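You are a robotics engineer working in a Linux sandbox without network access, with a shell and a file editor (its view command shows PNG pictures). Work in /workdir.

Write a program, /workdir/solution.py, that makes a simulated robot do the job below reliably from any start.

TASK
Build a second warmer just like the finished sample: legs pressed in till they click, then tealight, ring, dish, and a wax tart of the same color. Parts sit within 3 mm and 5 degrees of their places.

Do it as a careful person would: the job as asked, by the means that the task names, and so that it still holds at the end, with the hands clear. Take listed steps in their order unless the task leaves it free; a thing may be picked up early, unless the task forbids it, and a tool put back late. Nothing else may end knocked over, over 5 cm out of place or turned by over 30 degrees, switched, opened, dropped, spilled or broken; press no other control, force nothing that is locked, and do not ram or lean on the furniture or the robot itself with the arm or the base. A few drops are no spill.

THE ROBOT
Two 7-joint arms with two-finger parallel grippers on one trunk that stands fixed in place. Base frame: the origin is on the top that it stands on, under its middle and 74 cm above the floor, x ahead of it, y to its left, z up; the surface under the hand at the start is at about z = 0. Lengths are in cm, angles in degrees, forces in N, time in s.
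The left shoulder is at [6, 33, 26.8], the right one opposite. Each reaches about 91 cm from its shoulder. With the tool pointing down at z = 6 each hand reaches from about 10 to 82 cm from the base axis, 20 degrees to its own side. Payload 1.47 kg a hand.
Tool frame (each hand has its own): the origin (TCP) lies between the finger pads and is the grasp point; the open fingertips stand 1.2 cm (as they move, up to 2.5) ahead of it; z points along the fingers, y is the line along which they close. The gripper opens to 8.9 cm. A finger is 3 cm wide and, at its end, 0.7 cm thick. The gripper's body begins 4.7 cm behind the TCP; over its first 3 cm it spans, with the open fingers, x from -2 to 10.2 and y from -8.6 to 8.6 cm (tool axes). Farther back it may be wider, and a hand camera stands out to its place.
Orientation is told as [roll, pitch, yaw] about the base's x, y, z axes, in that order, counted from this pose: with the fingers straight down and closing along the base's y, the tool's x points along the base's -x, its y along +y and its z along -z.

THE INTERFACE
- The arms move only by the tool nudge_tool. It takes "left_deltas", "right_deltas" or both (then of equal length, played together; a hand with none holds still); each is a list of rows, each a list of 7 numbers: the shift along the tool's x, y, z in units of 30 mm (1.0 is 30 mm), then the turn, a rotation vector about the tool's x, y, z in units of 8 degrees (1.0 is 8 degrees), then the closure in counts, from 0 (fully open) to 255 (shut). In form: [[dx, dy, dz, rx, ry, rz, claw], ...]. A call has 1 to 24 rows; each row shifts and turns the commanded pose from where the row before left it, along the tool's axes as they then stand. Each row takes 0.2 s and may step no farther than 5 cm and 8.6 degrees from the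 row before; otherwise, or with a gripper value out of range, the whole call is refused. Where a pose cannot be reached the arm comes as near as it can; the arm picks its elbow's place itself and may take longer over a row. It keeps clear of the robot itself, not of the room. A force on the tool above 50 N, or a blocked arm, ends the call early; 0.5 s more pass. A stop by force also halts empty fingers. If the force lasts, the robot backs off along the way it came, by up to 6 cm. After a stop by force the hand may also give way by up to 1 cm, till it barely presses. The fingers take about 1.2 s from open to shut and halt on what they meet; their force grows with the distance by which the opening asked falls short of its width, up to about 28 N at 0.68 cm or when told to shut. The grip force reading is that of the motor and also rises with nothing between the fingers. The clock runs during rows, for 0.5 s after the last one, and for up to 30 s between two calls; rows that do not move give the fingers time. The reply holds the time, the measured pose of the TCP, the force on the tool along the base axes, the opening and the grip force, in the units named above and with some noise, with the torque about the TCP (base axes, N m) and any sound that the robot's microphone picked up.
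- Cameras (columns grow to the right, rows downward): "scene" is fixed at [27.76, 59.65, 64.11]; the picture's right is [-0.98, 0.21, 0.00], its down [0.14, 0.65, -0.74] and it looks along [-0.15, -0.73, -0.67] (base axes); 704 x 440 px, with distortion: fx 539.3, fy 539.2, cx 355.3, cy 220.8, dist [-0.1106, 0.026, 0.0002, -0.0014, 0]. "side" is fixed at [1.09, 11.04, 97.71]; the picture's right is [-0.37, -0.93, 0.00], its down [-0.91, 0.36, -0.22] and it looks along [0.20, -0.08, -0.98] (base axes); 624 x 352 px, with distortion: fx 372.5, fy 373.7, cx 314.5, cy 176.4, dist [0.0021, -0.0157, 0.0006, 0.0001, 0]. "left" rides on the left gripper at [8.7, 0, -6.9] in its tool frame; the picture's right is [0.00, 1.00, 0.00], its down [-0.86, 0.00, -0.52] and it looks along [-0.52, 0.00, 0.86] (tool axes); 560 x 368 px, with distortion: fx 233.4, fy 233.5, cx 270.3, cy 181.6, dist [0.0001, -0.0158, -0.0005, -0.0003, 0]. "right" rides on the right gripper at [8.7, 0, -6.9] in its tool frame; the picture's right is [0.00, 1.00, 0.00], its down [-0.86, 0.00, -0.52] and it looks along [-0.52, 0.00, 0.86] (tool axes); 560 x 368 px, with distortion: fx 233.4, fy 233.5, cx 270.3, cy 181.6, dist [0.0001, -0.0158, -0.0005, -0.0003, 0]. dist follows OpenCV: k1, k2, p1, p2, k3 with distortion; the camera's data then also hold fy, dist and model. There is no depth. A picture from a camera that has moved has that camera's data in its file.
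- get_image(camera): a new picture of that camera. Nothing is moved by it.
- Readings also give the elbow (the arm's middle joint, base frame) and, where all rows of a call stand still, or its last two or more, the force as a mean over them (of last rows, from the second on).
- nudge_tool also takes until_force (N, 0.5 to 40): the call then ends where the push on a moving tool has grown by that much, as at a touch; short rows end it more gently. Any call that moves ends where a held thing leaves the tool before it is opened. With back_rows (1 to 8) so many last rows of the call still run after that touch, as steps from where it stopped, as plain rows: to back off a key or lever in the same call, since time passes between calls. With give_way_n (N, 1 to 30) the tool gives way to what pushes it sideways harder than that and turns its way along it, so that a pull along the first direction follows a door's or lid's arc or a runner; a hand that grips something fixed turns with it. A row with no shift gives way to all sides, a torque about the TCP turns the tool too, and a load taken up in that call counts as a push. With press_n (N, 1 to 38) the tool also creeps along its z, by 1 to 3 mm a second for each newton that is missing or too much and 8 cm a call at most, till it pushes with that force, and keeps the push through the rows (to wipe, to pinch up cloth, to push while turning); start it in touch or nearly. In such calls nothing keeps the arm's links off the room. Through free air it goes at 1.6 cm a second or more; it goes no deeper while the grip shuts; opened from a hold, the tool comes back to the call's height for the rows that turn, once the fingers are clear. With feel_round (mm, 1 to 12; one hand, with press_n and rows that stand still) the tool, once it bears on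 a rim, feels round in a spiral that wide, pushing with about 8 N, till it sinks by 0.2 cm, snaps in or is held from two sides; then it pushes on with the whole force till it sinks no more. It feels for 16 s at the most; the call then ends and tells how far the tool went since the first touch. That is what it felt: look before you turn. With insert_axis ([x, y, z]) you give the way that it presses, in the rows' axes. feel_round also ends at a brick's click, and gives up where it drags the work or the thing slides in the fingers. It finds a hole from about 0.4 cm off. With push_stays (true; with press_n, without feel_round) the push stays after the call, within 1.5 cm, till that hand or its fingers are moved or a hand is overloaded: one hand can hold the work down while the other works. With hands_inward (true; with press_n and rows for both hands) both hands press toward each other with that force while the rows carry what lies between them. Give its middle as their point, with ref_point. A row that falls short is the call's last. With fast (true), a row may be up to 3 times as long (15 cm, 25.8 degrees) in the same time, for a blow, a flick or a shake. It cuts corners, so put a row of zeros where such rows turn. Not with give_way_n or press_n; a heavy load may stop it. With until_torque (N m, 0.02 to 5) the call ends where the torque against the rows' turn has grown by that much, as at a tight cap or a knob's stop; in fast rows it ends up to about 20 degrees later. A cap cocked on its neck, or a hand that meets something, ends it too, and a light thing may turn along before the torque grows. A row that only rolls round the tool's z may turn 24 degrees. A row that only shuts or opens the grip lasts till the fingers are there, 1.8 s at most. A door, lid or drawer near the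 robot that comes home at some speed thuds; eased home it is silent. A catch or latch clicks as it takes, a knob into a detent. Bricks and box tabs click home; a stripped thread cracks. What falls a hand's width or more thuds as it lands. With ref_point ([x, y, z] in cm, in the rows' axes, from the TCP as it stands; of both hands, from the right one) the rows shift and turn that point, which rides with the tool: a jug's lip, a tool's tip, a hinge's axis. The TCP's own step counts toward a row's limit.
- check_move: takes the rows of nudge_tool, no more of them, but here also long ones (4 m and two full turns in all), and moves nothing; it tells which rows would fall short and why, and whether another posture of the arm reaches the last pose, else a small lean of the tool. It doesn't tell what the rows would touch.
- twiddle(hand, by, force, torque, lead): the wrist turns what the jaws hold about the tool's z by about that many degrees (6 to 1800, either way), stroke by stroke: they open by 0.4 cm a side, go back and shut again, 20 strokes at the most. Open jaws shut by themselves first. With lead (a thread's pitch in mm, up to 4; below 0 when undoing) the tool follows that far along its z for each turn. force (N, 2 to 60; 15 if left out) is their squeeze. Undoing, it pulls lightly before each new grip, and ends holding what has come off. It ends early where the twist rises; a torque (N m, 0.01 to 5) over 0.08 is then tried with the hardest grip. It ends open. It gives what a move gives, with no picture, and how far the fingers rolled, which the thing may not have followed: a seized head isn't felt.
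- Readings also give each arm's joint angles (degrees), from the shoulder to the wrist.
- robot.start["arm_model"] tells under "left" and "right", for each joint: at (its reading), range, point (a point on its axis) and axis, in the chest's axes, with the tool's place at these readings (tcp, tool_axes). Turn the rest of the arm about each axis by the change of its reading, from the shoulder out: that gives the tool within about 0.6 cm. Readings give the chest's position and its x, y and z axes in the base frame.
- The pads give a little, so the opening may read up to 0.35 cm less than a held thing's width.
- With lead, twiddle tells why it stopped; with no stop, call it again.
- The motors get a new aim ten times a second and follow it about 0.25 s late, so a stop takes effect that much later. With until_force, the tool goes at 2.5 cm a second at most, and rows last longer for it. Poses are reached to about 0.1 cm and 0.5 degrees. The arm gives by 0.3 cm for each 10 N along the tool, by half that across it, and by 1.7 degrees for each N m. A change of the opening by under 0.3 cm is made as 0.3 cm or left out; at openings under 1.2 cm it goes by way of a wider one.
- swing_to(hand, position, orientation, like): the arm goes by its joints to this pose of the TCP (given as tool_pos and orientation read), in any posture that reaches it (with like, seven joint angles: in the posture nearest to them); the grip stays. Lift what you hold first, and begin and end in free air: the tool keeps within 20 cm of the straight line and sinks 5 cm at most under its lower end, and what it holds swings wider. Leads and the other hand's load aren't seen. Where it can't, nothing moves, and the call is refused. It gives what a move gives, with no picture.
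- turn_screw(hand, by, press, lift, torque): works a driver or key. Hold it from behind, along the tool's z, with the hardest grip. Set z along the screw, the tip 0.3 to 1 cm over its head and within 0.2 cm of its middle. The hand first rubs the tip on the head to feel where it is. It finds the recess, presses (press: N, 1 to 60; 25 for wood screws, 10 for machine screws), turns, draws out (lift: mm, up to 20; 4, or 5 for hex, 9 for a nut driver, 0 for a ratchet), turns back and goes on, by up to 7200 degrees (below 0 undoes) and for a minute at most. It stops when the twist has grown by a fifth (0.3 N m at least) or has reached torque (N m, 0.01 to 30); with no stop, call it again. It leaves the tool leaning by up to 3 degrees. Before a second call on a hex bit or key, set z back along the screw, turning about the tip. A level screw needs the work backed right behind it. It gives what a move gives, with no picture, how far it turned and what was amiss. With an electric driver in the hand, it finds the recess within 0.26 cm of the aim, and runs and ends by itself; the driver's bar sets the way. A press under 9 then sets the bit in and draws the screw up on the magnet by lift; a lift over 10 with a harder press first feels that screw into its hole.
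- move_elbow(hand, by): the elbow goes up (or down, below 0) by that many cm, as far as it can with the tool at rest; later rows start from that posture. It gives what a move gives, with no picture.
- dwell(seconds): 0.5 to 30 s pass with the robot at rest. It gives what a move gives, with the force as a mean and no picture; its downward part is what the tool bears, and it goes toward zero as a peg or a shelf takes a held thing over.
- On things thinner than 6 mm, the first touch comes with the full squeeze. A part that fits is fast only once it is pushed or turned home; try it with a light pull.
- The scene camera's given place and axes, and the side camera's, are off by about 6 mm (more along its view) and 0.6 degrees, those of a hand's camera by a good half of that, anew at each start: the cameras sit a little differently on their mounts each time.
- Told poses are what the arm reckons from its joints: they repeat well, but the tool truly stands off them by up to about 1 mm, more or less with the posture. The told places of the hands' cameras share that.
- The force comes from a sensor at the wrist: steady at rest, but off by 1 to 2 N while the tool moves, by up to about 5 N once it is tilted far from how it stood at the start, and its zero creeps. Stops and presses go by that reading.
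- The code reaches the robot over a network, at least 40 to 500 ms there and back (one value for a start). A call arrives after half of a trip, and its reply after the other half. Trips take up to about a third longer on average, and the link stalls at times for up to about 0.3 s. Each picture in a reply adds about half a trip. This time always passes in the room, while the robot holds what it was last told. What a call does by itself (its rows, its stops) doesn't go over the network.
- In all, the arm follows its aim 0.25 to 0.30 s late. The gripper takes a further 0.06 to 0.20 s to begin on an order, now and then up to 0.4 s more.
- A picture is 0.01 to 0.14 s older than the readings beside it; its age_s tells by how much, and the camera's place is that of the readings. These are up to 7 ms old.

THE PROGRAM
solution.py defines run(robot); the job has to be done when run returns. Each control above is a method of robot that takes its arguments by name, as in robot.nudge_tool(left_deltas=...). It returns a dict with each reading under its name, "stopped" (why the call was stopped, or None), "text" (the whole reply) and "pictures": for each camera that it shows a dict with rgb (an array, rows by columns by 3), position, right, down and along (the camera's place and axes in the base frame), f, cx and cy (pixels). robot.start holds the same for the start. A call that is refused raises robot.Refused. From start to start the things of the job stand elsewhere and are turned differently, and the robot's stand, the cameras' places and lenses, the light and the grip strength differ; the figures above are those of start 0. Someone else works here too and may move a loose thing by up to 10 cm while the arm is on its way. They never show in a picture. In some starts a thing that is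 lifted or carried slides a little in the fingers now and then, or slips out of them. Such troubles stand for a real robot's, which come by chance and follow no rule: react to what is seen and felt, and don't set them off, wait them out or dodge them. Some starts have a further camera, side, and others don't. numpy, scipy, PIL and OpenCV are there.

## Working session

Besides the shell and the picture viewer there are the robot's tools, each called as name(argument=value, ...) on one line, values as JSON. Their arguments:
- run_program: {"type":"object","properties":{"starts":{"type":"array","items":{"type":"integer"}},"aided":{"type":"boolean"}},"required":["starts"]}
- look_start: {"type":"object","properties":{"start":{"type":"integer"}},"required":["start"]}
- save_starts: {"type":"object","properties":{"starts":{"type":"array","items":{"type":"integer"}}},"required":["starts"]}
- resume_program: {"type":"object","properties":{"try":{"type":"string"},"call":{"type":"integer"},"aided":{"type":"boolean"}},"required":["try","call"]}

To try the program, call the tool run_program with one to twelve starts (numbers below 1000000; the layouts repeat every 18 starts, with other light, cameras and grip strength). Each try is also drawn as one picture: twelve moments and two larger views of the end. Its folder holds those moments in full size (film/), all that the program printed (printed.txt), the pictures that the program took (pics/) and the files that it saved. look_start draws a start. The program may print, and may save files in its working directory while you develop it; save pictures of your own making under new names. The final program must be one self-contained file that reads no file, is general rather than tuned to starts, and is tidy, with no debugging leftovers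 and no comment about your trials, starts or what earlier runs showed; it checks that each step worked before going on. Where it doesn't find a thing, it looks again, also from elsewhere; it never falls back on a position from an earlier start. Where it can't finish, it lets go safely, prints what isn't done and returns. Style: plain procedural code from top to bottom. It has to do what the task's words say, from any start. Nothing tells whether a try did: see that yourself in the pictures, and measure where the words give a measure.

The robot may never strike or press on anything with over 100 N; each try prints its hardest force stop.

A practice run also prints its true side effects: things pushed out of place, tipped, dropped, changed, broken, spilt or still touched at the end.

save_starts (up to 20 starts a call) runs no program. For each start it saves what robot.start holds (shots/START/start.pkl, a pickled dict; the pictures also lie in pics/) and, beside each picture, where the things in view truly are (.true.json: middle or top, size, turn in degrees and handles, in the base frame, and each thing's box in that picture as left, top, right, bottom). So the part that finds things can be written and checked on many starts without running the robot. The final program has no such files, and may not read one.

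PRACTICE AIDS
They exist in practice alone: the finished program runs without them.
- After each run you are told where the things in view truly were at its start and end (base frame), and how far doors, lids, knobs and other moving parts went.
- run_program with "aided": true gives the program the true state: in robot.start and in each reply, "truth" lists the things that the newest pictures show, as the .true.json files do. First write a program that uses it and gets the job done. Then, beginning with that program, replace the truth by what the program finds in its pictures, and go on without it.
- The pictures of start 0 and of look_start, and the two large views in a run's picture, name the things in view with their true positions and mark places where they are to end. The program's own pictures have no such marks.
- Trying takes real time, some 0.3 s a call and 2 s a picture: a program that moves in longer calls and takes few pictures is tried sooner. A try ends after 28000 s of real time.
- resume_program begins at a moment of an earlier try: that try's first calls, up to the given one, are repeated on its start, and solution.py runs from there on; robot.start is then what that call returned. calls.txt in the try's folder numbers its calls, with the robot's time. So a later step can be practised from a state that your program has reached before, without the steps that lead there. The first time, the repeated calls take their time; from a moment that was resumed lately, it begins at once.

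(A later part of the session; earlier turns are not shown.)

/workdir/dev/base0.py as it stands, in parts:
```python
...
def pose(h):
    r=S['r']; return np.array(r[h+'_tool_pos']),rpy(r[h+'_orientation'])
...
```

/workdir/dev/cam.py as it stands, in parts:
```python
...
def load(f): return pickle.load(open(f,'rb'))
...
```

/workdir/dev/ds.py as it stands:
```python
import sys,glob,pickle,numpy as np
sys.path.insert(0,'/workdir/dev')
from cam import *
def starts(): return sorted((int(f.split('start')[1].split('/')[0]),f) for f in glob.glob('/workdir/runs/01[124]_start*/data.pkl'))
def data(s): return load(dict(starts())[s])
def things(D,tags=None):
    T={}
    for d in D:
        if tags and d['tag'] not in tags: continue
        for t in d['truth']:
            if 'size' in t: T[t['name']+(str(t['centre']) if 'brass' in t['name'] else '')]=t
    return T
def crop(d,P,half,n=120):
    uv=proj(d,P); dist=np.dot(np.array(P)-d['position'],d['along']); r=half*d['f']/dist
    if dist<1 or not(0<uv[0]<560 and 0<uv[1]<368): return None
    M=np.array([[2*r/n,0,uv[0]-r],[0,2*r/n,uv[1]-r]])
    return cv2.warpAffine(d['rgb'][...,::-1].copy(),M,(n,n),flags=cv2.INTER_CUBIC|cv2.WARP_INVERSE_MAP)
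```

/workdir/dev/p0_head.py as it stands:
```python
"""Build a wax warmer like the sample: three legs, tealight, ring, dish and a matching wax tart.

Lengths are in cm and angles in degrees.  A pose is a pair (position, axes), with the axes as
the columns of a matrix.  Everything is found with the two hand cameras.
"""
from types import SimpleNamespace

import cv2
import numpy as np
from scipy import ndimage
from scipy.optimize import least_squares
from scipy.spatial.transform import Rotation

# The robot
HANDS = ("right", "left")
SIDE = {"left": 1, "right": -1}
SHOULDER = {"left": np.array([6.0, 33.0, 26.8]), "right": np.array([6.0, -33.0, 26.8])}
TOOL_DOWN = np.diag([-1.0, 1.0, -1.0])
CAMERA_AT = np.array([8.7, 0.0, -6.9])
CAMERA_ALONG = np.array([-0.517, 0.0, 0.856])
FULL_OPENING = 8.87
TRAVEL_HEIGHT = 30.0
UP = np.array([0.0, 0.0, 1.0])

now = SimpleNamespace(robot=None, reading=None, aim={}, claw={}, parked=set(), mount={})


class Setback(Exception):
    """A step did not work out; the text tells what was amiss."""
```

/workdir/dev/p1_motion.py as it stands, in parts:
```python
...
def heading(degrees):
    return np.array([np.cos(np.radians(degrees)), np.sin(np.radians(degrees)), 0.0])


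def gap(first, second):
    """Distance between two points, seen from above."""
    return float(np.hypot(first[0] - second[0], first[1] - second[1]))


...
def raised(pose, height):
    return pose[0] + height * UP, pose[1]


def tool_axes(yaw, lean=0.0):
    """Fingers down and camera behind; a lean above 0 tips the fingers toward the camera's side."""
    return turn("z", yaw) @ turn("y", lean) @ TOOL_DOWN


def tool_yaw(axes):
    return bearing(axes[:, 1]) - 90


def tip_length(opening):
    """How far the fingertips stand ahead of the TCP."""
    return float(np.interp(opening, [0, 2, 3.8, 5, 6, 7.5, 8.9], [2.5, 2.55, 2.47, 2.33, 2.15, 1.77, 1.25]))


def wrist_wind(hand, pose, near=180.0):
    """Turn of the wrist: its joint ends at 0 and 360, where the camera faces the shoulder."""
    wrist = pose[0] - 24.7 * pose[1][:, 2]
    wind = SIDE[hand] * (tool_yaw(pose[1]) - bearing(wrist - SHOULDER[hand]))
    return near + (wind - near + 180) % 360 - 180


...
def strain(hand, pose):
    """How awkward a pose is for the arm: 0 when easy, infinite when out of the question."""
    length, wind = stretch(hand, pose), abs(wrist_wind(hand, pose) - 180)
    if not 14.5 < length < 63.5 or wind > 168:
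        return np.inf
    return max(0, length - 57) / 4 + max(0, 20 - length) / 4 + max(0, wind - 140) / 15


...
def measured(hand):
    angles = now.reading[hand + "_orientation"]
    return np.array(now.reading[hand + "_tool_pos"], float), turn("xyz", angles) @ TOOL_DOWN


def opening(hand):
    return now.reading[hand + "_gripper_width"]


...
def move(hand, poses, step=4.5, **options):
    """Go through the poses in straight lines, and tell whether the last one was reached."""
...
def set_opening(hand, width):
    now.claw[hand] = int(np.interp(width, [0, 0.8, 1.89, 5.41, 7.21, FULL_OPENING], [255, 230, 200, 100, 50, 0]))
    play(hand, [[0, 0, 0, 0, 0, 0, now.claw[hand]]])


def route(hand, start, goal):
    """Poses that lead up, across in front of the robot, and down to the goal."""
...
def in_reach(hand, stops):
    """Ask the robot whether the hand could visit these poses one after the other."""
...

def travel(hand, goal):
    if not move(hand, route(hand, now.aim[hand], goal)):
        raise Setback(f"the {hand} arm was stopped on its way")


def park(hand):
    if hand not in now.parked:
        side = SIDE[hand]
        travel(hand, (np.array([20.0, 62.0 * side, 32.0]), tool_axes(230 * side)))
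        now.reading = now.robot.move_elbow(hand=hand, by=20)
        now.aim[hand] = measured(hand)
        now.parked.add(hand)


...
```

View /tmp/c.png

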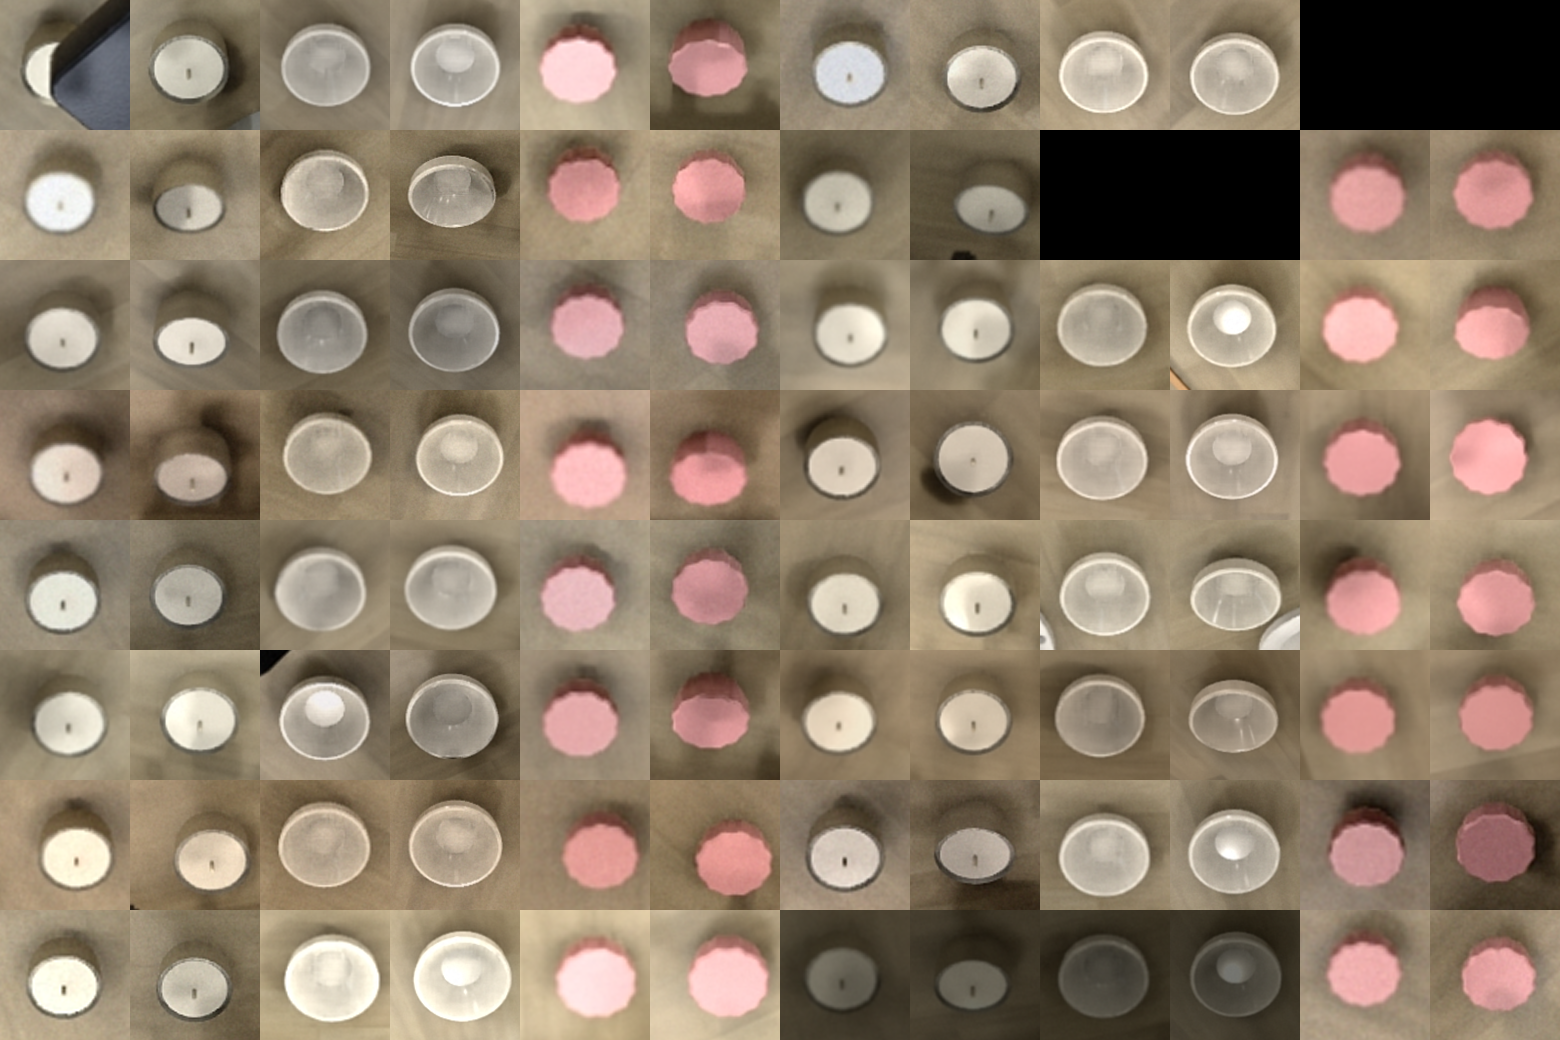

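```bash
cd /workdir; python3 - <<'E'
s=open('dev/p1_motion.py').read()
old=s[s.index('def travel(hand, goal):'):s.index('def park(hand):')]
new='''def travel(hand, goal):
    """Go to the goal over the top of everything; the last stretch begins from where the hand truly is."""
    poses = route(hand, now.aim[hand], goal)
    for stretch_of_way in (poses[:-1], poses[-1:]):
        if stretch_of_way:
            arrived = move(hand, stretch_of_way)
            if now.reading["stopped"]:
                raise Setback(f"the {hand} arm was stopped on its way")
    if not arrived and not move(hand, [goal]):
        raise Setback(f"the {hand} arm fell short of its goal")


'''
s=s.replace(old,new)
open('dev/p1_motion.py','w').write(s)
E
cat > dev/t_probe.py <<'E'
import pickle
def gripper_points(width):
    half, tip = width / 2, tip_length(width)
    points = [(x, half + y, z) for x in (-1.6, 0, 1.6) for y, z in ((0, tip), (0.7, tip), (1.4, tip - 1.3), (2, -1.5))]
    points += [(x, y, -4.7) for x in (-2, 0.4, 2.8) for y in (0, 1.8, 3.6, 5.3)]
    points += [(0, min(half + 5.1, 8.6), -4.5), (0, half + 3.5, -3), (-5.6, 1.6, -8), (5.5, 0, -10)]
    points += [(7.7, 1.4, -7.3), (10, 1.4, -6.3), (11.2, 1.4, -8.2)]
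    points += [(x, y, z) for x, y in ((-5, 0), (-3.5, 5.5), (3.5, 5.5), (5, 0)) for z in (-12, -19, -27)]
    points = np.array(points, float)
    return np.vstack([points, points * [1, -1, 1]])
def clearance(pose,width,obs):
    P=pose[0]+gripper_points(width)@pose[1].T
    return np.maximum(np.hypot(P[:,None,0]-obs[:,0],P[:,None,1]-obs[:,1])-obs[:,2],P[:,None,2]-obs[:,3]).min()
def run(robot):
    now.robot,now.reading=robot,robot.start
    for h in HANDS: now.aim[h]=measured(h); now.claw[h]=0
    out=[]; T={}
    def note(tr):
        for t in tr:
            if 'size' in t and 'brass' not in t['name']: T[t['name']]=t
    note(robot.start['truth'])
    legs=[t for t in robot.start['truth'] if 'brass' in t['name']]
    def snap(h,tag):
        r=robot.get_image(camera=h); p=dict(r['pictures'][h]); p['rgb']=np.array(p['rgb']); p['hand']=h; p['truth']=r.get('truth'); p['tag']=tag; p['tool']=measured(h); p['opening']=opening(h); out.append(p)
        note(p['truth']); return p['truth']
    def held(h,name,tag):
        tr=[t for t in snap(h,tag+':'+name) if t['name']==name]; P,R=measured(h)
        if not tr: print(' ',tag,name,'unseen w',opening(h)); return False
        t=min(tr,key=lambda t:np.linalg.norm(t['centre']-P)); 
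        log.append(f"{tag} t{now.reading['t']:.0f} {np.round(R.T@(t['centre']-P),1)} tilt{t['tilt']} yaw{(t['yaw']-tool_yaw(R))%360:.0f} w{opening(h)}")
        rel.append(R.T@(t['centre']-P)); return np.linalg.norm(rel[-1])<7
    for h in HANDS:
        move(h,[(np.r_[now.aim[h][0][:2],36.],now.aim[h][1])])
    B=np.r_[T['warmer base']['centre'][:2],0]
    jobs=[('brass leg',t,9,3,0) for t in legs[:2]]+[(n,None,z,w,o) for n,z,w,o in (('tall tealight',3.4,5.4,0),('warmer ring',2.7,4.2,3.5),('warmer dish',4.2,7.5,0),('pink wax tart',3.6,4.6,0))]
    for name,t,z,w,off in jobs:
        t=t or T.get(name)
        if not t or t['tilt']>2: continue
        obs=[]
        for u in list(T.values())+legs:
            if u is t: continue
            if u['name']=='leaflet':
                for a in np.linspace(-16,16,5): obs.append([*(np.array(u['centre'])+heading(u['yaw'])*a)[:2],9,27])
            elif u['size'][0]<20 and u['name']!='leg block': obs.append([*u['centre'][:2],max(u['size'][:2])/2,u['foot_top_z'][1]])
        obs=np.array(obs); C=[]
        if name=='warmer ring' and t['centre'][2]>1: z+=1
        def grasp(yaw,t): return (np.r_[t['centre'][:2],z]+off*heading(yaw+90),tool_axes(yaw))
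        for h in HANDS:
            for yaw in range(0,360,15):
                g=grasp(yaw,t); c=strain(h,g)+strain(h,raised(g,10))+strain(h,(B+22*UP,g[1]))+abs(wrist_wind(h,g)-180)/200
                if c<9 and clearance(g,w,obs)>0.6: C.append((c,h,yaw))
        for c,h,yaw in sorted(C)[:10]:
            g=grasp(yaw,t); over=(B+22*UP,g[1])
            if in_reach(h,[raised(g,10),g,over]): break
        else: print('skip',name); continue
        log=[];rel=[]
        try:
            set_opening(h,w); travel(h,raised(g,10)); tr=snap(h,'pre:'+name)
            u=min([u for u in tr if u['name']==name] or [t],key=lambda u:gap(u['centre'],t['centre']))
            if gap(u['centre'],t['centre'])>0.5: print('MOVED',name,t['centre'],u['centre']); continue
            move(h,[g],until_force=10); set_opening(h,0); held(h,name,'grip')
            move(h,[raised(g,10)]); ok=held(h,name,'lift')
            if ok:
                travel(h,over); ok=held(h,name,'over')
            if ok:
                travel(h,raised(g,10)); ok=held(h,name,'back')
            if ok:
                move(h,[raised(g,0.1)],until_force=6)
            set_opening(h,w); move(h,[raised(now.aim[h],10)])
        except Setback as e: print(e)
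        if not rel or np.abs(np.array(rel)-rel[0]).max()>0.22: print('SLIP',name,'|'.join(log))
    pickle.dump(out,open('data.pkl','wb'))
E
cat dev/p0_head.py dev/p1_motion.py dev/t_probe.py > solution.py
```

```text
(no output)
```

run_program(starts=[0,1,2,3,4,5,6,7,8,9,11,13], aided=true)

```text
start 0: the program ran to its end; ended at 138 s after 92 calls; force stops 0; side effects: none; picture: runs/014_start0/film.png
truly, at the start (base frame, cm): warmer base middle [24.7, -0.1, 1.2], turned -92.0 degrees; tall tealight middle [10.3, 1.0, 1.1], turned -114.0 degrees; warmer ring middle [31.0, -15.9, 0.4], turned 140.0 degrees; warmer dish middle [19.8, -37.2, 1.3], turned -32.0 degrees; pink wax tart middle [18.0, 19.6, 0.9], turned -168.0 degrees; brass leg middle [42.2, 18.3, 5.9], turned -115.0 degrees; brass leg middle [40.2, 13.8, 5.9], turned -115.0 degrees; brass leg middle [38.1, 9.3, 5.9], turned -115.0 degrees; sample warmer middle [40.0, -2.0, 7.7], turned -90.0 degrees; leg block middle [40.2, 13.8, 1.0], turned -115.0 degrees; ring rest middle [21.5, -17.0, 0.5], turned -90.0 degrees; green wax tart middle [29.0, -27.0, 0.9], turned -90.0 degrees; carousel turntable middle [68.0, -12.0, 10.3], turned 90.0 degrees; leaflet middle [50.6, -40.0, 13.3], turned 90.0 degrees
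truly, at the end (base frame, cm): warmer base middle [24.7, -0.1, 1.2], turned -92.0 degrees; tall tealight middle [10.7, 1.1, 1.1], turned -114.0 degrees; warmer ring middle [31.0, -16.1, 0.4], turned 142.0 degrees; warmer dish middle [19.8, -37.2, 1.3], turned -32.0 degrees; pink wax tart middle [18.0, 19.6, 0.9], turned -168.0 degrees; brass leg middle [42.1, 18.4, 5.9], turned -116.0 degrees; brass leg middle [40.1, 13.9, 5.9], turned -112.0 degrees; brass leg middle [38.0, 9.3, 5.9], turned -114.0 degrees; green wax tart middle [29.0, -27.0, 0.9], turned -90.0 degrees; ring rest middle [21.5, -17.0, 0.5], turned -90.0 degrees; sample warmer middle [40.0, -2.0, 7.7], turned -90.0 degrees; leaflet middle [50.6, -40.0, 13.3], turned 90.0 degrees; leg block middle [40.0, 13.9, 1.0], turned -114.0 degrees; carousel turntable middle [68.0, -12.0, 10.3], turned 90.0 degrees
SLIP tall tealight grip t94 [ 0.  -0.5  3.5] tilt0 yaw141 w0.0|lift t95 [-0.  -0.4 12.3] tilt0 yaw141 w0.0
skip warmer dish
skip pink wax tart

start 1: the program ran to its end; ended at 119 s after 89 calls; force stops 0; side effects: none; picture: runs/014_start1/film.png
truly, at the start (base frame, cm): warmer base middle [18.3, 2.1, 1.2], turned -124.0 degrees; tall tealight middle [32.1, 29.4, 1.1], turned -25.0 degrees; warmer ring middle [18.7, -15.7, 1.4], turned 92.0 degrees; warmer dish middle [21.6, -31.1, 1.3], turned -26.0 degrees; pink wax tart middle [11.8, 22.4, 0.9], turned 76.0 degrees; brass leg middle [40.3, 18.3, 5.9], turned -115.0 degrees; brass leg middle [38.2, 13.8, 5.9], turned -115.0 degrees; brass leg middle [36.0, 9.3, 5.9], turned -115.0 degrees; sample warmer middle [45.0, -2.0, 7.7], turned -90.0 degrees; carousel turntable middle [73.0, -12.0, 10.3], turned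 90.0 degrees; leg block middle [38.2, 13.8, 1.0], turned -115.0 degrees; leaflet middle [55.6, -40.0, 13.3], turned 90.0 degrees; green wax tart middle [34.0, -27.0, 0.9], turned -90.0 degrees; teal party t-shirt middle [76.4, 33.0, 0.2], its own corners (two of the hem, then the upper outer ends) [[99.5, 49.7, 0.2], [99.5, 16.4, 0.2], [64.9, 7.8, 0.3], [64.9, 58.2, 0.3]], the middle of its top edge [56.1, 33.0, 0.2], 100% lying open
truly, at the end (base frame, cm): warmer base middle [18.3, 2.1, 1.2], turned -124.0 degrees; tall tealight middle [32.0, 29.4, 1.1], turned -26.0 degrees; warmer ring middle [18.7, -15.7, 1.4], turned 92.0 degrees; warmer dish middle [21.6, -31.1, 1.3], turned -26.0 degrees; pink wax tart middle [11.8, 22.4, 0.9], turned 76.0 degrees; brass leg middle [40.3, 18.4, 5.9], turned -114.0 degrees; brass leg middle [38.2, 13.7, 5.9], turned -113.0 degrees; brass leg middle [36.1, 9.3, 5.9], turned -115.0 degrees
skip warmer ring
skip warmer dish
skip pink wax tart

start 2: the program ran to its end; ended at 170 s after 99 calls; force stops 0; side effects: none; picture: runs/014_start2/film.png
truly, at the start (base frame, cm): warmer base middle [16.4, 3.3, 1.2], turned -58.0 degrees; tall tealight middle [22.6, 36.2, 1.1], turned 14.0 degrees; warmer ring middle [37.1, -13.1, 0.4], turned -82.0 degrees; warmer dish middle [8.4, -15.3, 1.3], turned 156.0 degrees; pink wax tart middle [29.3, 20.9, 0.9], turned -52.0 degrees; brass leg middle [40.9, 23.6, 5.9], turned -87.0 degrees; brass leg middle [41.1, 18.6, 5.9], turned -87.0 degrees; brass leg middle [41.4, 13.6, 5.9], turned -87.0 degrees; leg block middle [41.1, 18.6, 1.0], turned -87.0 degrees; sample warmer middle [45.0, 3.0, 7.7], turned -90.0 degrees; green wax tart middle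 [34.0, -22.0, 0.9], turned -90.0 degrees; ring rest middle [26.5, -12.0, 0.5], turned -90.0 degrees; teal party t-shirt middle [76.4, 38.0, 0.2], its own corners (two of the hem, then the upper outer ends) [[99.5, 54.7, 0.2], [99.5, 21.4, 0.2], [64.9, 12.8, 0.3], [64.9, 63.2, 0.3]], the middle of its top edge [56.1, 38.0, 0.2], 100% lying open; leaflet middle [55.6, -35.0, 13.3], turned 90.0 degrees; carousel turntable middle [73.0, -7.0, 10.3], turned 90.0 degrees
truly, at the end (base frame, cm): warmer base middle [16.4, 3.3, 1.2], turned -58.0 degrees; tall tealight middle [22.6, 36.2, 1.1], turned 14.0 degrees; warmer ring middle [37.3, -13.3, 0.4], turned -82.0 degrees; warmer dish middle [8.4, -15.3, 1.3], turned 156.0 degrees; pink wax tart middle [29.2, 20.9, 0.9], turned -51.0 degrees; brass leg middle [41.0, 23.6, 5.9], turned -86.0 degrees; brass leg middle [41.1, 18.6, 5.9], turned -87.0 degrees; brass leg middle [41.4, 13.6, 5.9], turned -87.0 degrees; leg block middle [41.1, 18.6, 1.0], turned -87.0 degrees; sample warmer middle [45.0, 3.0, 7.7], turned -90.0 degrees; ring rest middle [26.5, -12.0, 0.5], turned -90.0 degrees; green wax tart middle [34.0, -22.0, 0.9], turned -90.0 degrees
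skip tall tealight
skip warmer dish

start 3: the program ran to its end; ended at 112 s after 86 calls; force stops 0; side effects: none; picture: runs/014_start3/film.png
truly, at the start (base frame, cm): warmer base middle [27.5, -9.9, 1.2], turned -90.0 degrees; tall tealight middle [12.2, -13.5, 1.1], turned 13.0 degrees; warmer ring middle [35.2, -26.4, 1.4], turned -135.0 degrees; warmer dish middle [6.5, -22.6, 1.3], turned -130.0 degrees; pink wax tart middle [20.5, 1.0, 0.9], turned -171.0 degrees; brass leg middle [37.5, 15.5, 5.9], turned -98.0 degrees; brass leg middle [36.8, 10.6, 5.9], turned -98.0 degrees; brass leg middle [36.1, 5.6, 5.9], turned -98.0 degrees; leaflet middle [55.6, -50.0, 13.3], turned 90.0 degrees; leg block middle [36.8, 10.6, 1.0], turned -98.0 degrees; carousel turntable middle [73.0, -22.0, 10.3], turned 90.0 degrees; sample warmer middle [45.0, -12.0, 7.7], turned -90.0 degrees; green wax tart middle [34.0, -37.0, 0.9], turned -90.0 degrees; ring rest middle [30.6, -26.0, 0.5], turned -108.0 degrees; carousel base middle [81.0, -50.0, 0.9], turned 90.0 degrees; fan wheel middle [89.0, -28.5, 1.4], turned 90.0 degrees
truly, at the end (base frame, cm): warmer base middle [27.5, -9.9, 1.2], turned -90.0 degrees; tall tealight middle [12.2, -13.5, 1.1], turned 13.0 degrees; warmer ring middle [35.2, -26.4, 1.4], turned -135.0 degrees; warmer dish middle [6.5, -22.6, 1.3], turned -130.0 degrees; pink wax tart middle [20.4, 1.0, 0.9], turned -170.0 degrees; brass leg middle [37.5, 15.4, 5.9], turned -102.0 degrees; brass leg middle [36.7, 10.5, 5.9], turned -100.0 degrees; brass leg middle [36.1, 5.6, 5.9], turned -98.0 degrees; leg block middle [36.8, 10.5, 1.0], turned -98.0 degrees; sample warmer middle [45.0, -12.0, 7.7], turned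 -90.0 degrees; ring rest middle [30.6, -26.0, 0.5], turned -108.0 degrees; green wax tart middle [34.0, -37.0, 0.9], turned -90.0 degrees
skip tall tealight
skip warmer ring
skip warmer dish

start 4: the program ran to its end; ended at 183 s after 102 calls; force stops 0; side effects: none; picture: runs/014_start4/film.png
truly, at the start (base frame, cm): warmer base middle [45.2, -37.7, 1.2], turned -5.0 degrees; tall tealight middle [22.0, -43.9, 1.1], turned -139.0 degrees; warmer ring middle [41.5, -55.6, 0.4], turned 140.0 degrees; warmer dish middle [53.6, -70.4, 1.3], turned 140.0 degrees; pink wax tart middle [39.1, -6.9, 0.9], turned 101.0 degrees; brass leg middle [24.3, -20.1, 5.9], turned -41.0 degrees; brass leg middle [28.1, -23.3, 5.9], turned -41.0 degrees; brass leg middle [31.9, -26.6, 5.9], turned -41.0 degrees; leg block middle [28.1, -23.3, 1.0], turned -41.0 degrees; sample warmer middle [58.0, -22.6, 7.7], turned -45.0 degrees; ring rest middle [55.5, -46.3, 0.5], turned -45.0 degrees; teal party t-shirt middle [55.4, 24.3, 0.2], its own corners (two of the hem, then the upper outer ends) [[60.0, 52.5, 0.2], [83.6, 28.9, 0.2], [65.1, -1.7, 0.3], [29.5, 34.0, 0.3]], the middle of its top edge [41.1, 10.0, 0.2], 100% lying open
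truly, at the end (base frame, cm): warmer base middle [45.2, -37.7, 1.2], turned -5.0 degrees; tall tealight middle [22.0, -43.9, 1.1], turned -139.0 degrees; warmer ring middle [41.4, -55.7, 0.4], turned 140.0 degrees; warmer dish middle [53.7, -70.4, 1.3], turned 141.0 degrees; pink wax tart middle [39.0, -6.9, 0.9], turned 101.0 degrees; brass leg middle [24.3, -20.1, 5.9], turned -39.0 degrees; brass leg middle [28.1, -23.4, 5.9], turned -39.0 degrees; brass leg middle [31.8, -26.6, 5.9], turned -40.0 degrees; leg block middle [28.0, -23.4, 1.0], turned -40.0 degrees; sample warmer middle [58.0, -22.6, 7.7], turned -45.0 degrees; teal party t-shirt middle [55.4, 24.3, 0.2], its own corners (two of the hem, then the upper outer ends) [[60.0, 52.5, 0.2], [83.6, 28.9, 0.2], [65.1, -1.7, 0.3], [29.5, 34.0, 0.3]], the middle of its top edge [41.1, 10.0, 0.2], 100% lying open; ring rest middle [55.5, -46.3, 0.5], turned -45.0 degrees
skip tall tealight

start 5: the program ran to its end; ended at 154 s after 94 calls; force stops 0; side effects: none; picture: runs/014_start5/film.png
truly, at the start (base frame, cm): warmer base middle [34.3, -32.7, 1.2], turned -53.0 degrees; tall tealight middle [15.3, -0.1, 1.1], turned 92.0 degrees; warmer ring middle [54.3, -61.9, 0.4], turned 153.0 degrees; warmer dish middle [41.7, -49.6, 1.3], turned 112.0 degrees; pink wax tart middle [17.8, -26.1, 0.9], turned 37.0 degrees; brass leg middle [22.9, -4.8, 5.9], turned -36.0 degrees; brass leg middle [26.9, -7.8, 5.9], turned -36.0 degrees; brass leg middle [31.0, -10.7, 5.9], turned -36.0 degrees; sample warmer middle [50.9, -15.6, 7.7], turned -45.0 degrees; leg block middle [26.9, -7.8, 1.0], turned -36.0 degrees; ring rest middle [48.4, -39.3, 0.5], turned -45.0 degrees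; carousel turntable middle [77.8, -2.8, 10.3], turned 135.0 degrees; green wax tart middle [60.8, -41.0, 0.9], turned -45.0 degrees
truly, at the end (base frame, cm): warmer base middle [34.3, -32.7, 1.2], turned -53.0 degrees; tall tealight middle [15.3, -0.2, 1.1], turned 87.0 degrees; warmer ring middle [54.9, -61.8, 0.4], turned 155.0 degrees; warmer dish middle [41.7, -49.6, 1.3], turned 111.0 degrees; pink wax tart middle [17.8, -26.1, 0.9], turned 37.0 degrees; brass leg middle [44.6, -35.7, 0.7], turned 131.0 degrees; brass leg middle [26.9, -7.9, 5.9], turned -32.0 degrees; brass leg middle [30.9, -10.8, 5.9], turned -35.0 degrees; ring rest middle [50.4, -38.8, 0.5], turned -51.0 degrees; green wax tart middle [60.8, -41.0, 0.9], turned -45.0 degrees; sample warmer middle [50.9, -15.6, 7.7], turned -45.0 degrees
the right arm was stopped on its way
SLIP tall tealight grip t76 [-0.1 -0.   2.3] tilt0 yaw197 w3.72|lift t77 [-0.1  0.   2.3] tilt0 yaw197 w3.72|over t83 [-0.1  0.1  2.4] tilt0 yaw194 w3.72|back t88 [-0.1 -0.   2.7] tilt1 yaw192 w3.67
skip pink wax tart

start 6: the program ran to its end; ended at 167 s after 98 calls; force stops 0; side effects: none; picture: runs/014_start6/film.png
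truly, at the start (base frame, cm): warmer base middle [16.9, -6.2, 1.2], turned 153.0 degrees; tall tealight middle [12.7, 17.7, 1.1], turned 4.0 degrees; warmer ring middle [27.9, -23.1, 1.4], turned 174.0 degrees; warmer dish middle [31.5, -46.9, 1.3], turned 176.0 degrees; pink wax tart middle [19.8, 20.6, 0.9], turned 132.0 degrees; brass leg middle [31.5, 14.1, 5.9], turned -59.0 degrees; brass leg middle [34.0, 9.8, 5.9], turned -59.0 degrees; brass leg middle [36.6, 5.5, 5.9], turned -59.0 degrees; sample warmer middle [45.0, -7.0, 7.7], turned -90.0 degrees; leg block middle [34.0, 9.8, 1.0], turned -59.0 degrees; green wax tart middle [34.0, -32.0, 0.9], turned -90.0 degrees; ring rest middle [23.3, -24.2, 0.5], turned -86.0 degrees; leaflet middle [55.6, -45.0, 13.3], turned 90.0 degrees
truly, at the end (base frame, cm): warmer base middle [16.9, -6.2, 1.2], turned 153.0 degrees; tall tealight middle [12.7, 17.7, 1.1], turned 4.0 degrees; warmer ring middle [27.9, -23.1, 1.4], turned 174.0 degrees; warmer dish middle [31.5, -46.9, 1.3], turned 175.0 degrees; pink wax tart middle [19.8, 20.7, 0.9], turned 132.0 degrees; brass leg middle [31.5, 14.1, 5.9], turned -59.0 degrees; brass leg middle [33.9, 9.9, 5.9], turned -59.0 degrees; brass leg middle [36.5, 5.5, 5.9], turned -59.0 degrees; leg block middle [34.0, 9.9, 1.0], turned -59.0 degrees; sample warmer middle [45.0, -7.0, 7.7], turned -90.0 degrees
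skip tall tealight
skip warmer ring

start 7: the program ran to its end; ended at 134 s after 85 calls; force stops 0; side effects: none; picture: runs/014_start7/film.png
truly, at the start (base frame, cm): warmer base middle [30.2, -13.8, 1.2], turned -88.0 degrees; tall tealight middle [9.3, 9.0, 1.1], turned -33.0 degrees; warmer ring middle [35.5, -32.8, 1.4], turned 84.0 degrees; warmer dish middle [25.9, -47.6, 1.3], turned -96.0 degrees; pink wax tart middle [41.3, -6.2, 0.9], turned -91.0 degrees; brass leg middle [31.1, 10.6, 5.9], turned -94.0 degrees; brass leg middle [30.8, 5.6, 5.9], turned -94.0 degrees; brass leg middle [30.4, 0.6, 5.9], turned -94.0 degrees; sample warmer middle [45.0, -17.0, 7.7], turned -90.0 degrees; ring rest middle [31.6, -31.0, 0.5], turned -106.0 degrees; leg block middle [30.8, 5.6, 1.0], turned -94.0 degrees; green wax tart middle [34.0, -42.0, 0.9], turned -90.0 degrees; leaflet middle [55.6, -55.0, 13.3], turned 90.0 degrees
truly, at the end (base frame, cm): warmer base middle [30.2, -13.8, 1.2], turned -88.0 degrees; tall tealight middle [9.3, 9.1, 1.1], turned -33.0 degrees; warmer ring middle [35.5, -32.8, 1.4], turned 84.0 degrees; warmer dish middle [25.8, -47.6, 1.3], turned -100.0 degrees; pink wax tart middle [41.3, -6.2, 0.9], turned -91.0 degrees; brass leg middle [31.0, 10.6, 5.9], turned -98.0 degrees; brass leg middle [30.7, 5.6, 5.9], turned -95.0 degrees; brass leg middle [30.4, 0.6, 5.9], turned -93.0 degrees; green wax tart middle [34.0, -42.0, 0.9], turned -90.0 degrees; ring rest middle [31.6, -31.0, 0.5], turned -106.0 degrees; leaflet middle [55.6, -55.0, 13.3], turned 90.0 degrees; sample warmer middle [45.0, -17.0, 7.7], turned -90.0 degrees
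skip warmer ring
skip pink wax tart

start 8: the program ran to its end; ended at 193 s after 113 calls; force stops 0; side effects: none; picture: runs/014_start8/film.png
truly, at the start (base frame, cm): warmer base middle [16.5, -3.7, 1.2], turned -40.0 degrees; tall tealight middle [13.8, 11.5, 1.1], turned -139.0 degrees; warmer ring middle [27.1, -21.0, 1.4], turned 50.0 degrees; warmer dish middle [10.5, -19.3, 1.3], turned 126.0 degrees; pink wax tart middle [31.4, 26.8, 0.9], turned -143.0 degrees; brass leg middle [44.5, 15.8, 5.9], turned -102.0 degrees; brass leg middle [43.4, 10.9, 5.9], turned -102.0 degrees; brass leg middle [42.4, 6.0, 5.9], turned -102.0 degrees; sample warmer middle [45.0, -7.0, 7.7], turned -90.0 degrees; leg block middle [43.4, 10.9, 1.0], turned -102.0 degrees; green wax tart middle [34.0, -32.0, 0.9], turned -90.0 degrees; ring rest middle [26.5, -22.0, 0.5], turned -90.0 degrees; leaflet middle [55.6, -45.0, 13.3], turned 90.0 degrees; carousel turntable middle [73.0, -17.0, 10.3], turned 90.0 degrees; teal party t-shirt middle [76.4, 28.0, 0.2], its own corners (two of the hem, then the upper outer ends) [[99.5, 44.7, 0.2], [99.5, 11.4, 0.2], [64.9, 2.8, 0.3], [64.9, 53.2, 0.3]], the middle of its top edge [56.1, 28.0, 0.2], 100% lying open
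truly, at the end (base frame, cm): warmer base middle [16.5, -3.7, 1.2], turned -40.0 degrees; tall tealight middle [13.9, 11.4, 1.1], turned -134.0 degrees; warmer ring middle [27.1, -21.0, 1.4], turned 50.0 degrees; warmer dish middle [10.5, -19.4, 1.3], turned 126.0 degrees; pink wax tart middle [31.3, 26.8, 0.9], turned -150.0 degrees; brass leg middle [44.4, 15.7, 5.9], turned -102.0 degrees; brass leg middle [43.4, 10.8, 5.9], turned -96.0 degrees; brass leg middle [42.4, 6.0, 5.9], turned -102.0 degrees; leg block middle [43.4, 10.9, 1.0], turned -102.0 degrees; sample warmer middle [45.0, -7.0, 7.7], turned -90.0 degrees
skip warmer ring
SLIP pink wax tart grip t173 [-0.1 -0.   2.8] tilt0 yaw52 w2.95|lift t175 [-0.1 -0.   2.9] tilt0 yaw52 w2.95|over t179 [ 0.  -0.1  2.8] tilt0 yaw46 w2.92|back t186 [0. 0. 3.] tilt0 yaw45 w2.88

start 9: the program ran to its end; ended at 144 s after 94 calls; force stops 0; side effects: none; picture: runs/014_start9/film.png
truly, at the start (base frame, cm): warmer base middle [19.1, 4.6, 1.2], turned -39.0 degrees; tall tealight middle [46.2, 10.4, 1.1], turned 165.0 degrees; warmer ring middle [19.3, -13.5, 1.0], turned 46.0 degrees; warmer dish middle [17.4, -29.9, 1.3], turned -34.0 degrees; pink wax tart middle [24.1, 16.6, 0.9], turned -165.0 degrees; brass leg middle [34.7, 20.4, 5.9], turned -96.0 degrees; brass leg middle [34.1, 15.5, 5.9], turned -96.0 degrees; brass leg middle [33.6, 10.5, 5.9], turned -96.0 degrees; sample warmer middle [45.0, -2.0, 7.7], turned -90.0 degrees; ring rest middle [26.5, -17.0, 0.5], turned -90.0 degrees; green wax tart middle [34.0, -27.0, 0.9], turned -90.0 degrees; carousel turntable middle [73.0, -12.0, 10.3], turned 90.0 degrees; leg block middle [34.1, 15.5, 1.0], turned -96.0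 degrees; leaflet middle [55.6, -40.0, 13.3], turned 90.0 degrees
truly, at the end (base frame, cm): warmer base middle [19.1, 4.6, 1.2], turned -39.0 degrees; tall tealight middle [46.2, 10.5, 1.1], turned 162.0 degrees; warmer ring middle [19.3, -13.5, 1.0], turned 46.0 degrees; warmer dish middle [17.4, -29.9, 1.3], turned -34.0 degrees; pink wax tart middle [24.0, 16.6, 0.9], turned -165.0 degrees; brass leg middle [34.6, 20.4, 5.9], turned -99.0 degrees; brass leg middle [34.0, 15.4, 5.9], turned -99.0 degrees; brass leg middle [33.6, 10.4, 5.9], turned -96.0 degrees; leg block middle [34.1, 15.4, 1.0], turned -96.0 degrees; sample warmer middle [45.0, -2.0, 7.7], turned -90.0 degrees; ring rest middle [26.5, -17.0, 0.5], turned -90.0 degrees
SLIP tall tealight grip t82 [ 0.1 -0.   2.3] tilt0 yaw285 w3.73|lift t84 [0.1 0.  2.3] tilt0 yaw285 w3.73|over t88 [ 0.  -0.   2.7] tilt0 yaw282 w3.7|back t93 [ 0.  -0.1  2.7] tilt0 yaw282 w3.7
skip warmer dish

start 11: the program ran to its end; ended at 202 s after 123 calls; force stops 0; side effects: none; picture: runs/014_start11/film.png
truly, at the start (base frame, cm): warmer base middle [24.2, -8.1, 1.2], turned 5.0 degrees; tall tealight middle [24.8, 5.4, 1.1], turned -36.0 degrees; warmer ring middle [38.1, -26.7, 0.4], turned 52.0 degrees; warmer dish middle [23.6, -46.9, 1.3], turned 127.0 degrees; pink wax tart middle [52.5, 12.6, 0.9], turned -79.0 degrees; brass leg middle [33.1, 16.3, 5.9], turned -79.0 degrees; brass leg middle [34.0, 11.4, 5.9], turned -79.0 degrees; brass leg middle [35.0, 6.5, 5.9], turned -79.0 degrees; sample warmer middle [45.0, -12.0, 7.7], turned -90.0 degrees; leg block middle [34.0, 11.4, 1.0], turned -79.0 degrees; ring rest middle [26.5, -27.0, 0.5], turned -90.0 degrees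; green wax tart middle [34.0, -37.0, 0.9], turned -90.0 degrees; leaflet middle [55.6, -50.0, 13.3], turned 90.0 degrees; carousel turntable middle [73.0, -22.0, 10.3], turned 90.0 degrees; teal party t-shirt middle [76.4, 23.0, 0.2], its own corners (two of the hem, then the upper outer ends) [[99.5, 39.7, 0.2], [99.5, 6.4, 0.2], [64.9, -2.2, 0.3], [64.9, 48.2, 0.3]], the middle of its top edge [56.1, 23.0, 0.2], 100% lying open
truly, at the end (base frame, cm): warmer base middle [24.2, -8.1, 1.2], turned 5.0 degrees; tall tealight middle [24.7, 5.3, 1.1], turned -38.0 degrees; warmer ring middle [38.2, -26.9, 0.4], turned 52.0 degrees; warmer dish middle [23.7, -46.9, 1.3], turned 127.0 degrees; pink wax tart middle [52.5, 12.6, 0.9], turned -78.0 degrees; brass leg middle [33.1, 16.3, 5.9], turned -76.0 degrees; brass leg middle [34.0, 11.4, 5.9], turned -76.0 degrees; brass leg middle [34.9, 6.5, 5.9], turned -79.0 degrees; leg block middle [34.0, 11.4, 1.0], turned -79.0 degrees; sample warmer middle [45.0, -12.0, 7.7], turned -90.0 degrees; teal party t-shirt middle [76.4, 23.0, 0.2], its own corners (two of the hem, then the upper outer ends) [[99.5, 39.7, 0.2], [99.5, 6.4, 0.2], [64.9, -2.2, 0.3], [64.9, 48.2, 0.3]], the middle of its top edge [56.1, 23.0, 0.2], 100% lying open; carousel turntable middle [73.0, -22.0, 10.3], turned 90.0 degrees; green wax tart middle [34.0, -37.0, 0.9], turned -90.0 degrees

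start 13: the program ran to its end; ended at 136 s after 86 calls; force stops 0; side effects: none; picture: runs/014_start13/film.png
truly, at the start (base frame, cm): warmer base middle [17.0, -2.4, 1.2], turned 124.0 degrees; tall tealight middle [27.6, 11.8, 1.1], turned 169.0 degrees; warmer ring middle [20.9, -23.3, 1.4], turned 92.0 degrees; warmer dish middle [24.2, -38.7, 1.3], turned 100.0 degrees; pink wax tart middle [21.3, -13.5, 0.9], turned -163.0 degrees; brass leg middle [42.0, 14.0, 5.9], turned -93.0 degrees; brass leg middle [41.7, 9.0, 5.9], turned -93.0 degrees; brass leg middle [41.4, 4.0, 5.9], turned -93.0 degrees; sample warmer middle [45.0, -7.0, 7.7], turned -90.0 degrees; leg block middle [41.7, 9.0, 1.0], turned -93.0 degrees; leaflet middle [55.6, -45.0, 13.3], turned 90.0 degrees; green wax tart middle [34.0, -32.0, 0.9], turned -90.0 degrees; carousel turntable middle [73.0, -17.0, 10.3], turned 90.0 degrees; ring rest middle [17.3, -24.5, 0.5], turned -70.0 degrees
truly, at the end (base frame, cm): warmer base middle [17.0, -2.4, 1.2], turned 124.0 degrees; tall tealight middle [27.6, 11.9, 1.1], turned 169.0 degrees; warmer ring middle [20.9, -23.3, 1.4], turned 92.0 degrees; warmer dish middle [24.2, -38.7, 1.3], turned 100.0 degrees; pink wax tart middle [21.3, -13.5, 0.9], turned -163.0 degrees; brass leg middle [42.1, 13.9, 5.9], turned -99.0 degrees; brass leg middle [41.7, 8.9, 5.9], turned -91.0 degrees; brass leg middle [41.4, 3.9, 5.9], turned -94.0 degrees; ring rest middle [17.3, -24.5, 0.5], turned -70.0 degrees; green wax tart middle [34.0, -32.0, 0.9], turned -90.0 degrees; sample warmer middle [45.0, -7.0, 7.7], turned -90.0 degrees; leg block middle [41.7, 8.9, 1.0], turned -94.0 degrees
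SLIP tall tealight grip t93 [-0.1 -0.1  2.3] tilt0 yaw34 w3.67|lift t95 [-0.1  0.   2.4] tilt0 yaw34 w3.67|over t98 [-0.1  0.   2.4] tilt0 yaw34 w3.67|back t102 [-0.1  0.   3.2] tilt0 yaw34 w3.67
skip warmer ring
skip warmer dish
```

```bash
cd /workdir; sed -i 's/01\[124\]_start/01[12]_start/' dev/ds.py
head -30 runs/014_start5/calls.txt | tr '\n' ';'; cat > /tmp/a.py <<'E'
import sys; sys.path.insert(0,'dev')
from ds import *
for s in (5,8,9,13):
    D=load(f'runs/014_start{s}/data.pkl'); print('start',s)
    for d in D:
        tag,name=d['tag'].split(':')
        if tag=='pre': print(); print('  ',name,end=' '); continue
        P,R=d['tool']; tr=[t for t in d['truth'] if t['name']==name]
        if tr:
            t=min(tr,key=lambda t:np.linalg.norm(t['centre']-P)); print(tag,np.round(R.T@(t['centre']-P),2),t['tilt'],d['opening'],end='|')
    print()
E
python3 /tmp/a.py; cat > solution.py <<'E'
def run(robot):
    print({k:v for k,v in robot.start.items() if k in ('stopped','heard','right_gripper_width','right_grasp_force','right_tool_pos')}); print(robot.start['text'][:300])
E
```

```text
1 0.8 s nudge_tool;2 2.2 s nudge_tool;3 7.6 s nudge_tool;4 9.8 s nudge_tool;5 10.6 s nudge_tool;6 12.0 s move_elbow;7 12.1 s check_move;8 13.9 s nudge_tool;9 19.4 s nudge_tool;10 21.8 s nudge_tool;11 23.2 s nudge_tool;12 23.3 s get_image;13 27.9 s nudge_tool;14 29.4 s nudge_tool;15 29.4 s get_image;16 30.7 s nudge_tool;17 30.8 s get_image;18 34.1 s nudge_tool;19 34.2 s check_move;20 35.6 s nudge_tool;21 38.4 s nudge_tool;22 40.4 s nudge_tool;23 40.5 s get_image;24 45.2 s nudge_tool;25 46.6 s nudge_tool;26 46.7 s get_image;27 47.9 s nudge_tool;28 48.0 s get_image;29 50.6 s nudge_tool;30 51.7 s nudge_tool;start 5

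   brass leg grip [-0.02  0.01  3.06] 0 1.2|lift [0.02 0.03 3.04] 0 1.2|
   brass leg grip [-0.07  0.02  3.08] 0 1.15|lift [-0.05  0.06  3.05] 0 1.15|over [-0.1 -0.   3.1] 0 1.15|back [-0.14  0.    3.29] 0 1.15|
   tall tealight grip [-0.07 -0.    2.31] 0 3.72|lift [-0.07  0.04  2.33] 0 3.72|over [-0.12  0.09  2.38] 0 3.72|back [-0.07 -0.    2.74] 1 3.67|
   warmer ring grip [ 0.05 -3.19  2.4 ] 0 2.45|lift [ 0.11 -3.28  2.33] 0 2.45|over [ 0.05 -3.23  2.42] 0 2.45|back [ 0.13 -3.23  2.42] 0 2.45|
   warmer dish grip [-0.02  0.04  2.93] 0 5.93|lift [ 0.03 -0.03  2.91] 0 5.93|over [-0.    0.02  2.91] 0 5.93|back [-0.03 -0.01  2.92] 0 5.93|
start 8

   brass leg grip [-0.01 -0.04  3.11] 0 1.21|lift [0.05 0.02 3.  ] 0 1.21|over [-0.04 -0.06  3.12] 0 1.21|back [0.04 0.02 3.09] 0 1.21|
   brass leg grip [-0.02  0.08  3.  ] 1 1.21|lift [-0.05  0.09  2.98] 0 1.21|over [-0.    0.05  3.15] 1 1.21|back [-0.04  0.06  3.04] 0 1.21|
   tall tealight grip [0.03 0.13 2.28] 0 3.73|lift [0.08 0.13 2.4 ] 0 3.73|over [-0.02  0.01  2.32] 0 3.73|back [-0.01  0.06  2.38] 0 3.73|
   warmer dish grip [ 0.07 -0.04  2.92] 0 5.96|lift [ 0.08 -0.03  2.92] 0 5.96|over [ 0.05 -0.05  2.9 ] 0 5.96|back [0.1  0.03 2.95] 0 5.96|
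   pink wax tart grip [-0.08 -0.03  2.77] 0 2.95|lift [-0.06 -0.02  2.87] 0 2.95|over [ 0.03 -0.06  2.81] 0 2.92|back [0.   0.   3.04] 0 2.88|
start 9

   brass leg grip [-0.   -0.02  3.07] 0 1.19|lift [ 0.02 -0.01  3.09] 0 1.19|over [-0.07 -0.01  3.14] 0 1.19|back [ 0.01 -0.08  3.1 ] 0 1.19|
   brass leg grip [-0.05  0.02  3.05] 0 1.19|lift [-0.03  0.03  3.02] 0 1.19|over [-0.1   0.06  3.06] 0 1.19|back [-0.12  0.03  3.08] 0 1.19|
   tall tealight grip [ 0.08 -0.    2.27] 0 3.73|lift [0.08 0.02 2.27] 0 3.73|over [ 0.03 -0.01  2.71] 0 3.7|back [ 0.01 -0.08  2.7 ] 0 3.7|
   pink wax tart grip [ 0.03 -0.07  2.66] 0 3.0|lift [ 0.04 -0.06  2.72] 1 3.0|over [0.03 0.01 2.72] 0 3.0|back [ 0.01 -0.04  2.67] 0 3.0|
start 13

   brass leg grip [0.1  0.15 3.07] 1 1.19|lift [0.15 0.12 3.12] 0 1.19|over [0.08 0.04 3.  ] 0 1.19|back [0.09 0.11 3.09] 0 1.19|
   brass leg grip [-0.05  0.11  3.05] 0 1.15|lift [0.08 0.09 3.03] 0 1.15|over [ 0.08 -0.03  2.97] 1 1.15|back [0.02 0.1  3.08] 1 1.15|
   tall tealight grip [-0.06 -0.05  2.32] 0 3.67|lift [-0.09  0.05  2.37] 0 3.67|over [-0.15  0.    2.37] 0 3.67|back [-0.1   0.04  3.17] 0 3.67|
   pink wax tart grip [ 0.02 -0.    2.71] 0 3.01|lift [-0.03 -0.01  2.69] 0 3.01|over [-0.04  0.03  2.77] 0 3.01|back [ 0.03 -0.05  2.76] 0 3.01|
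```

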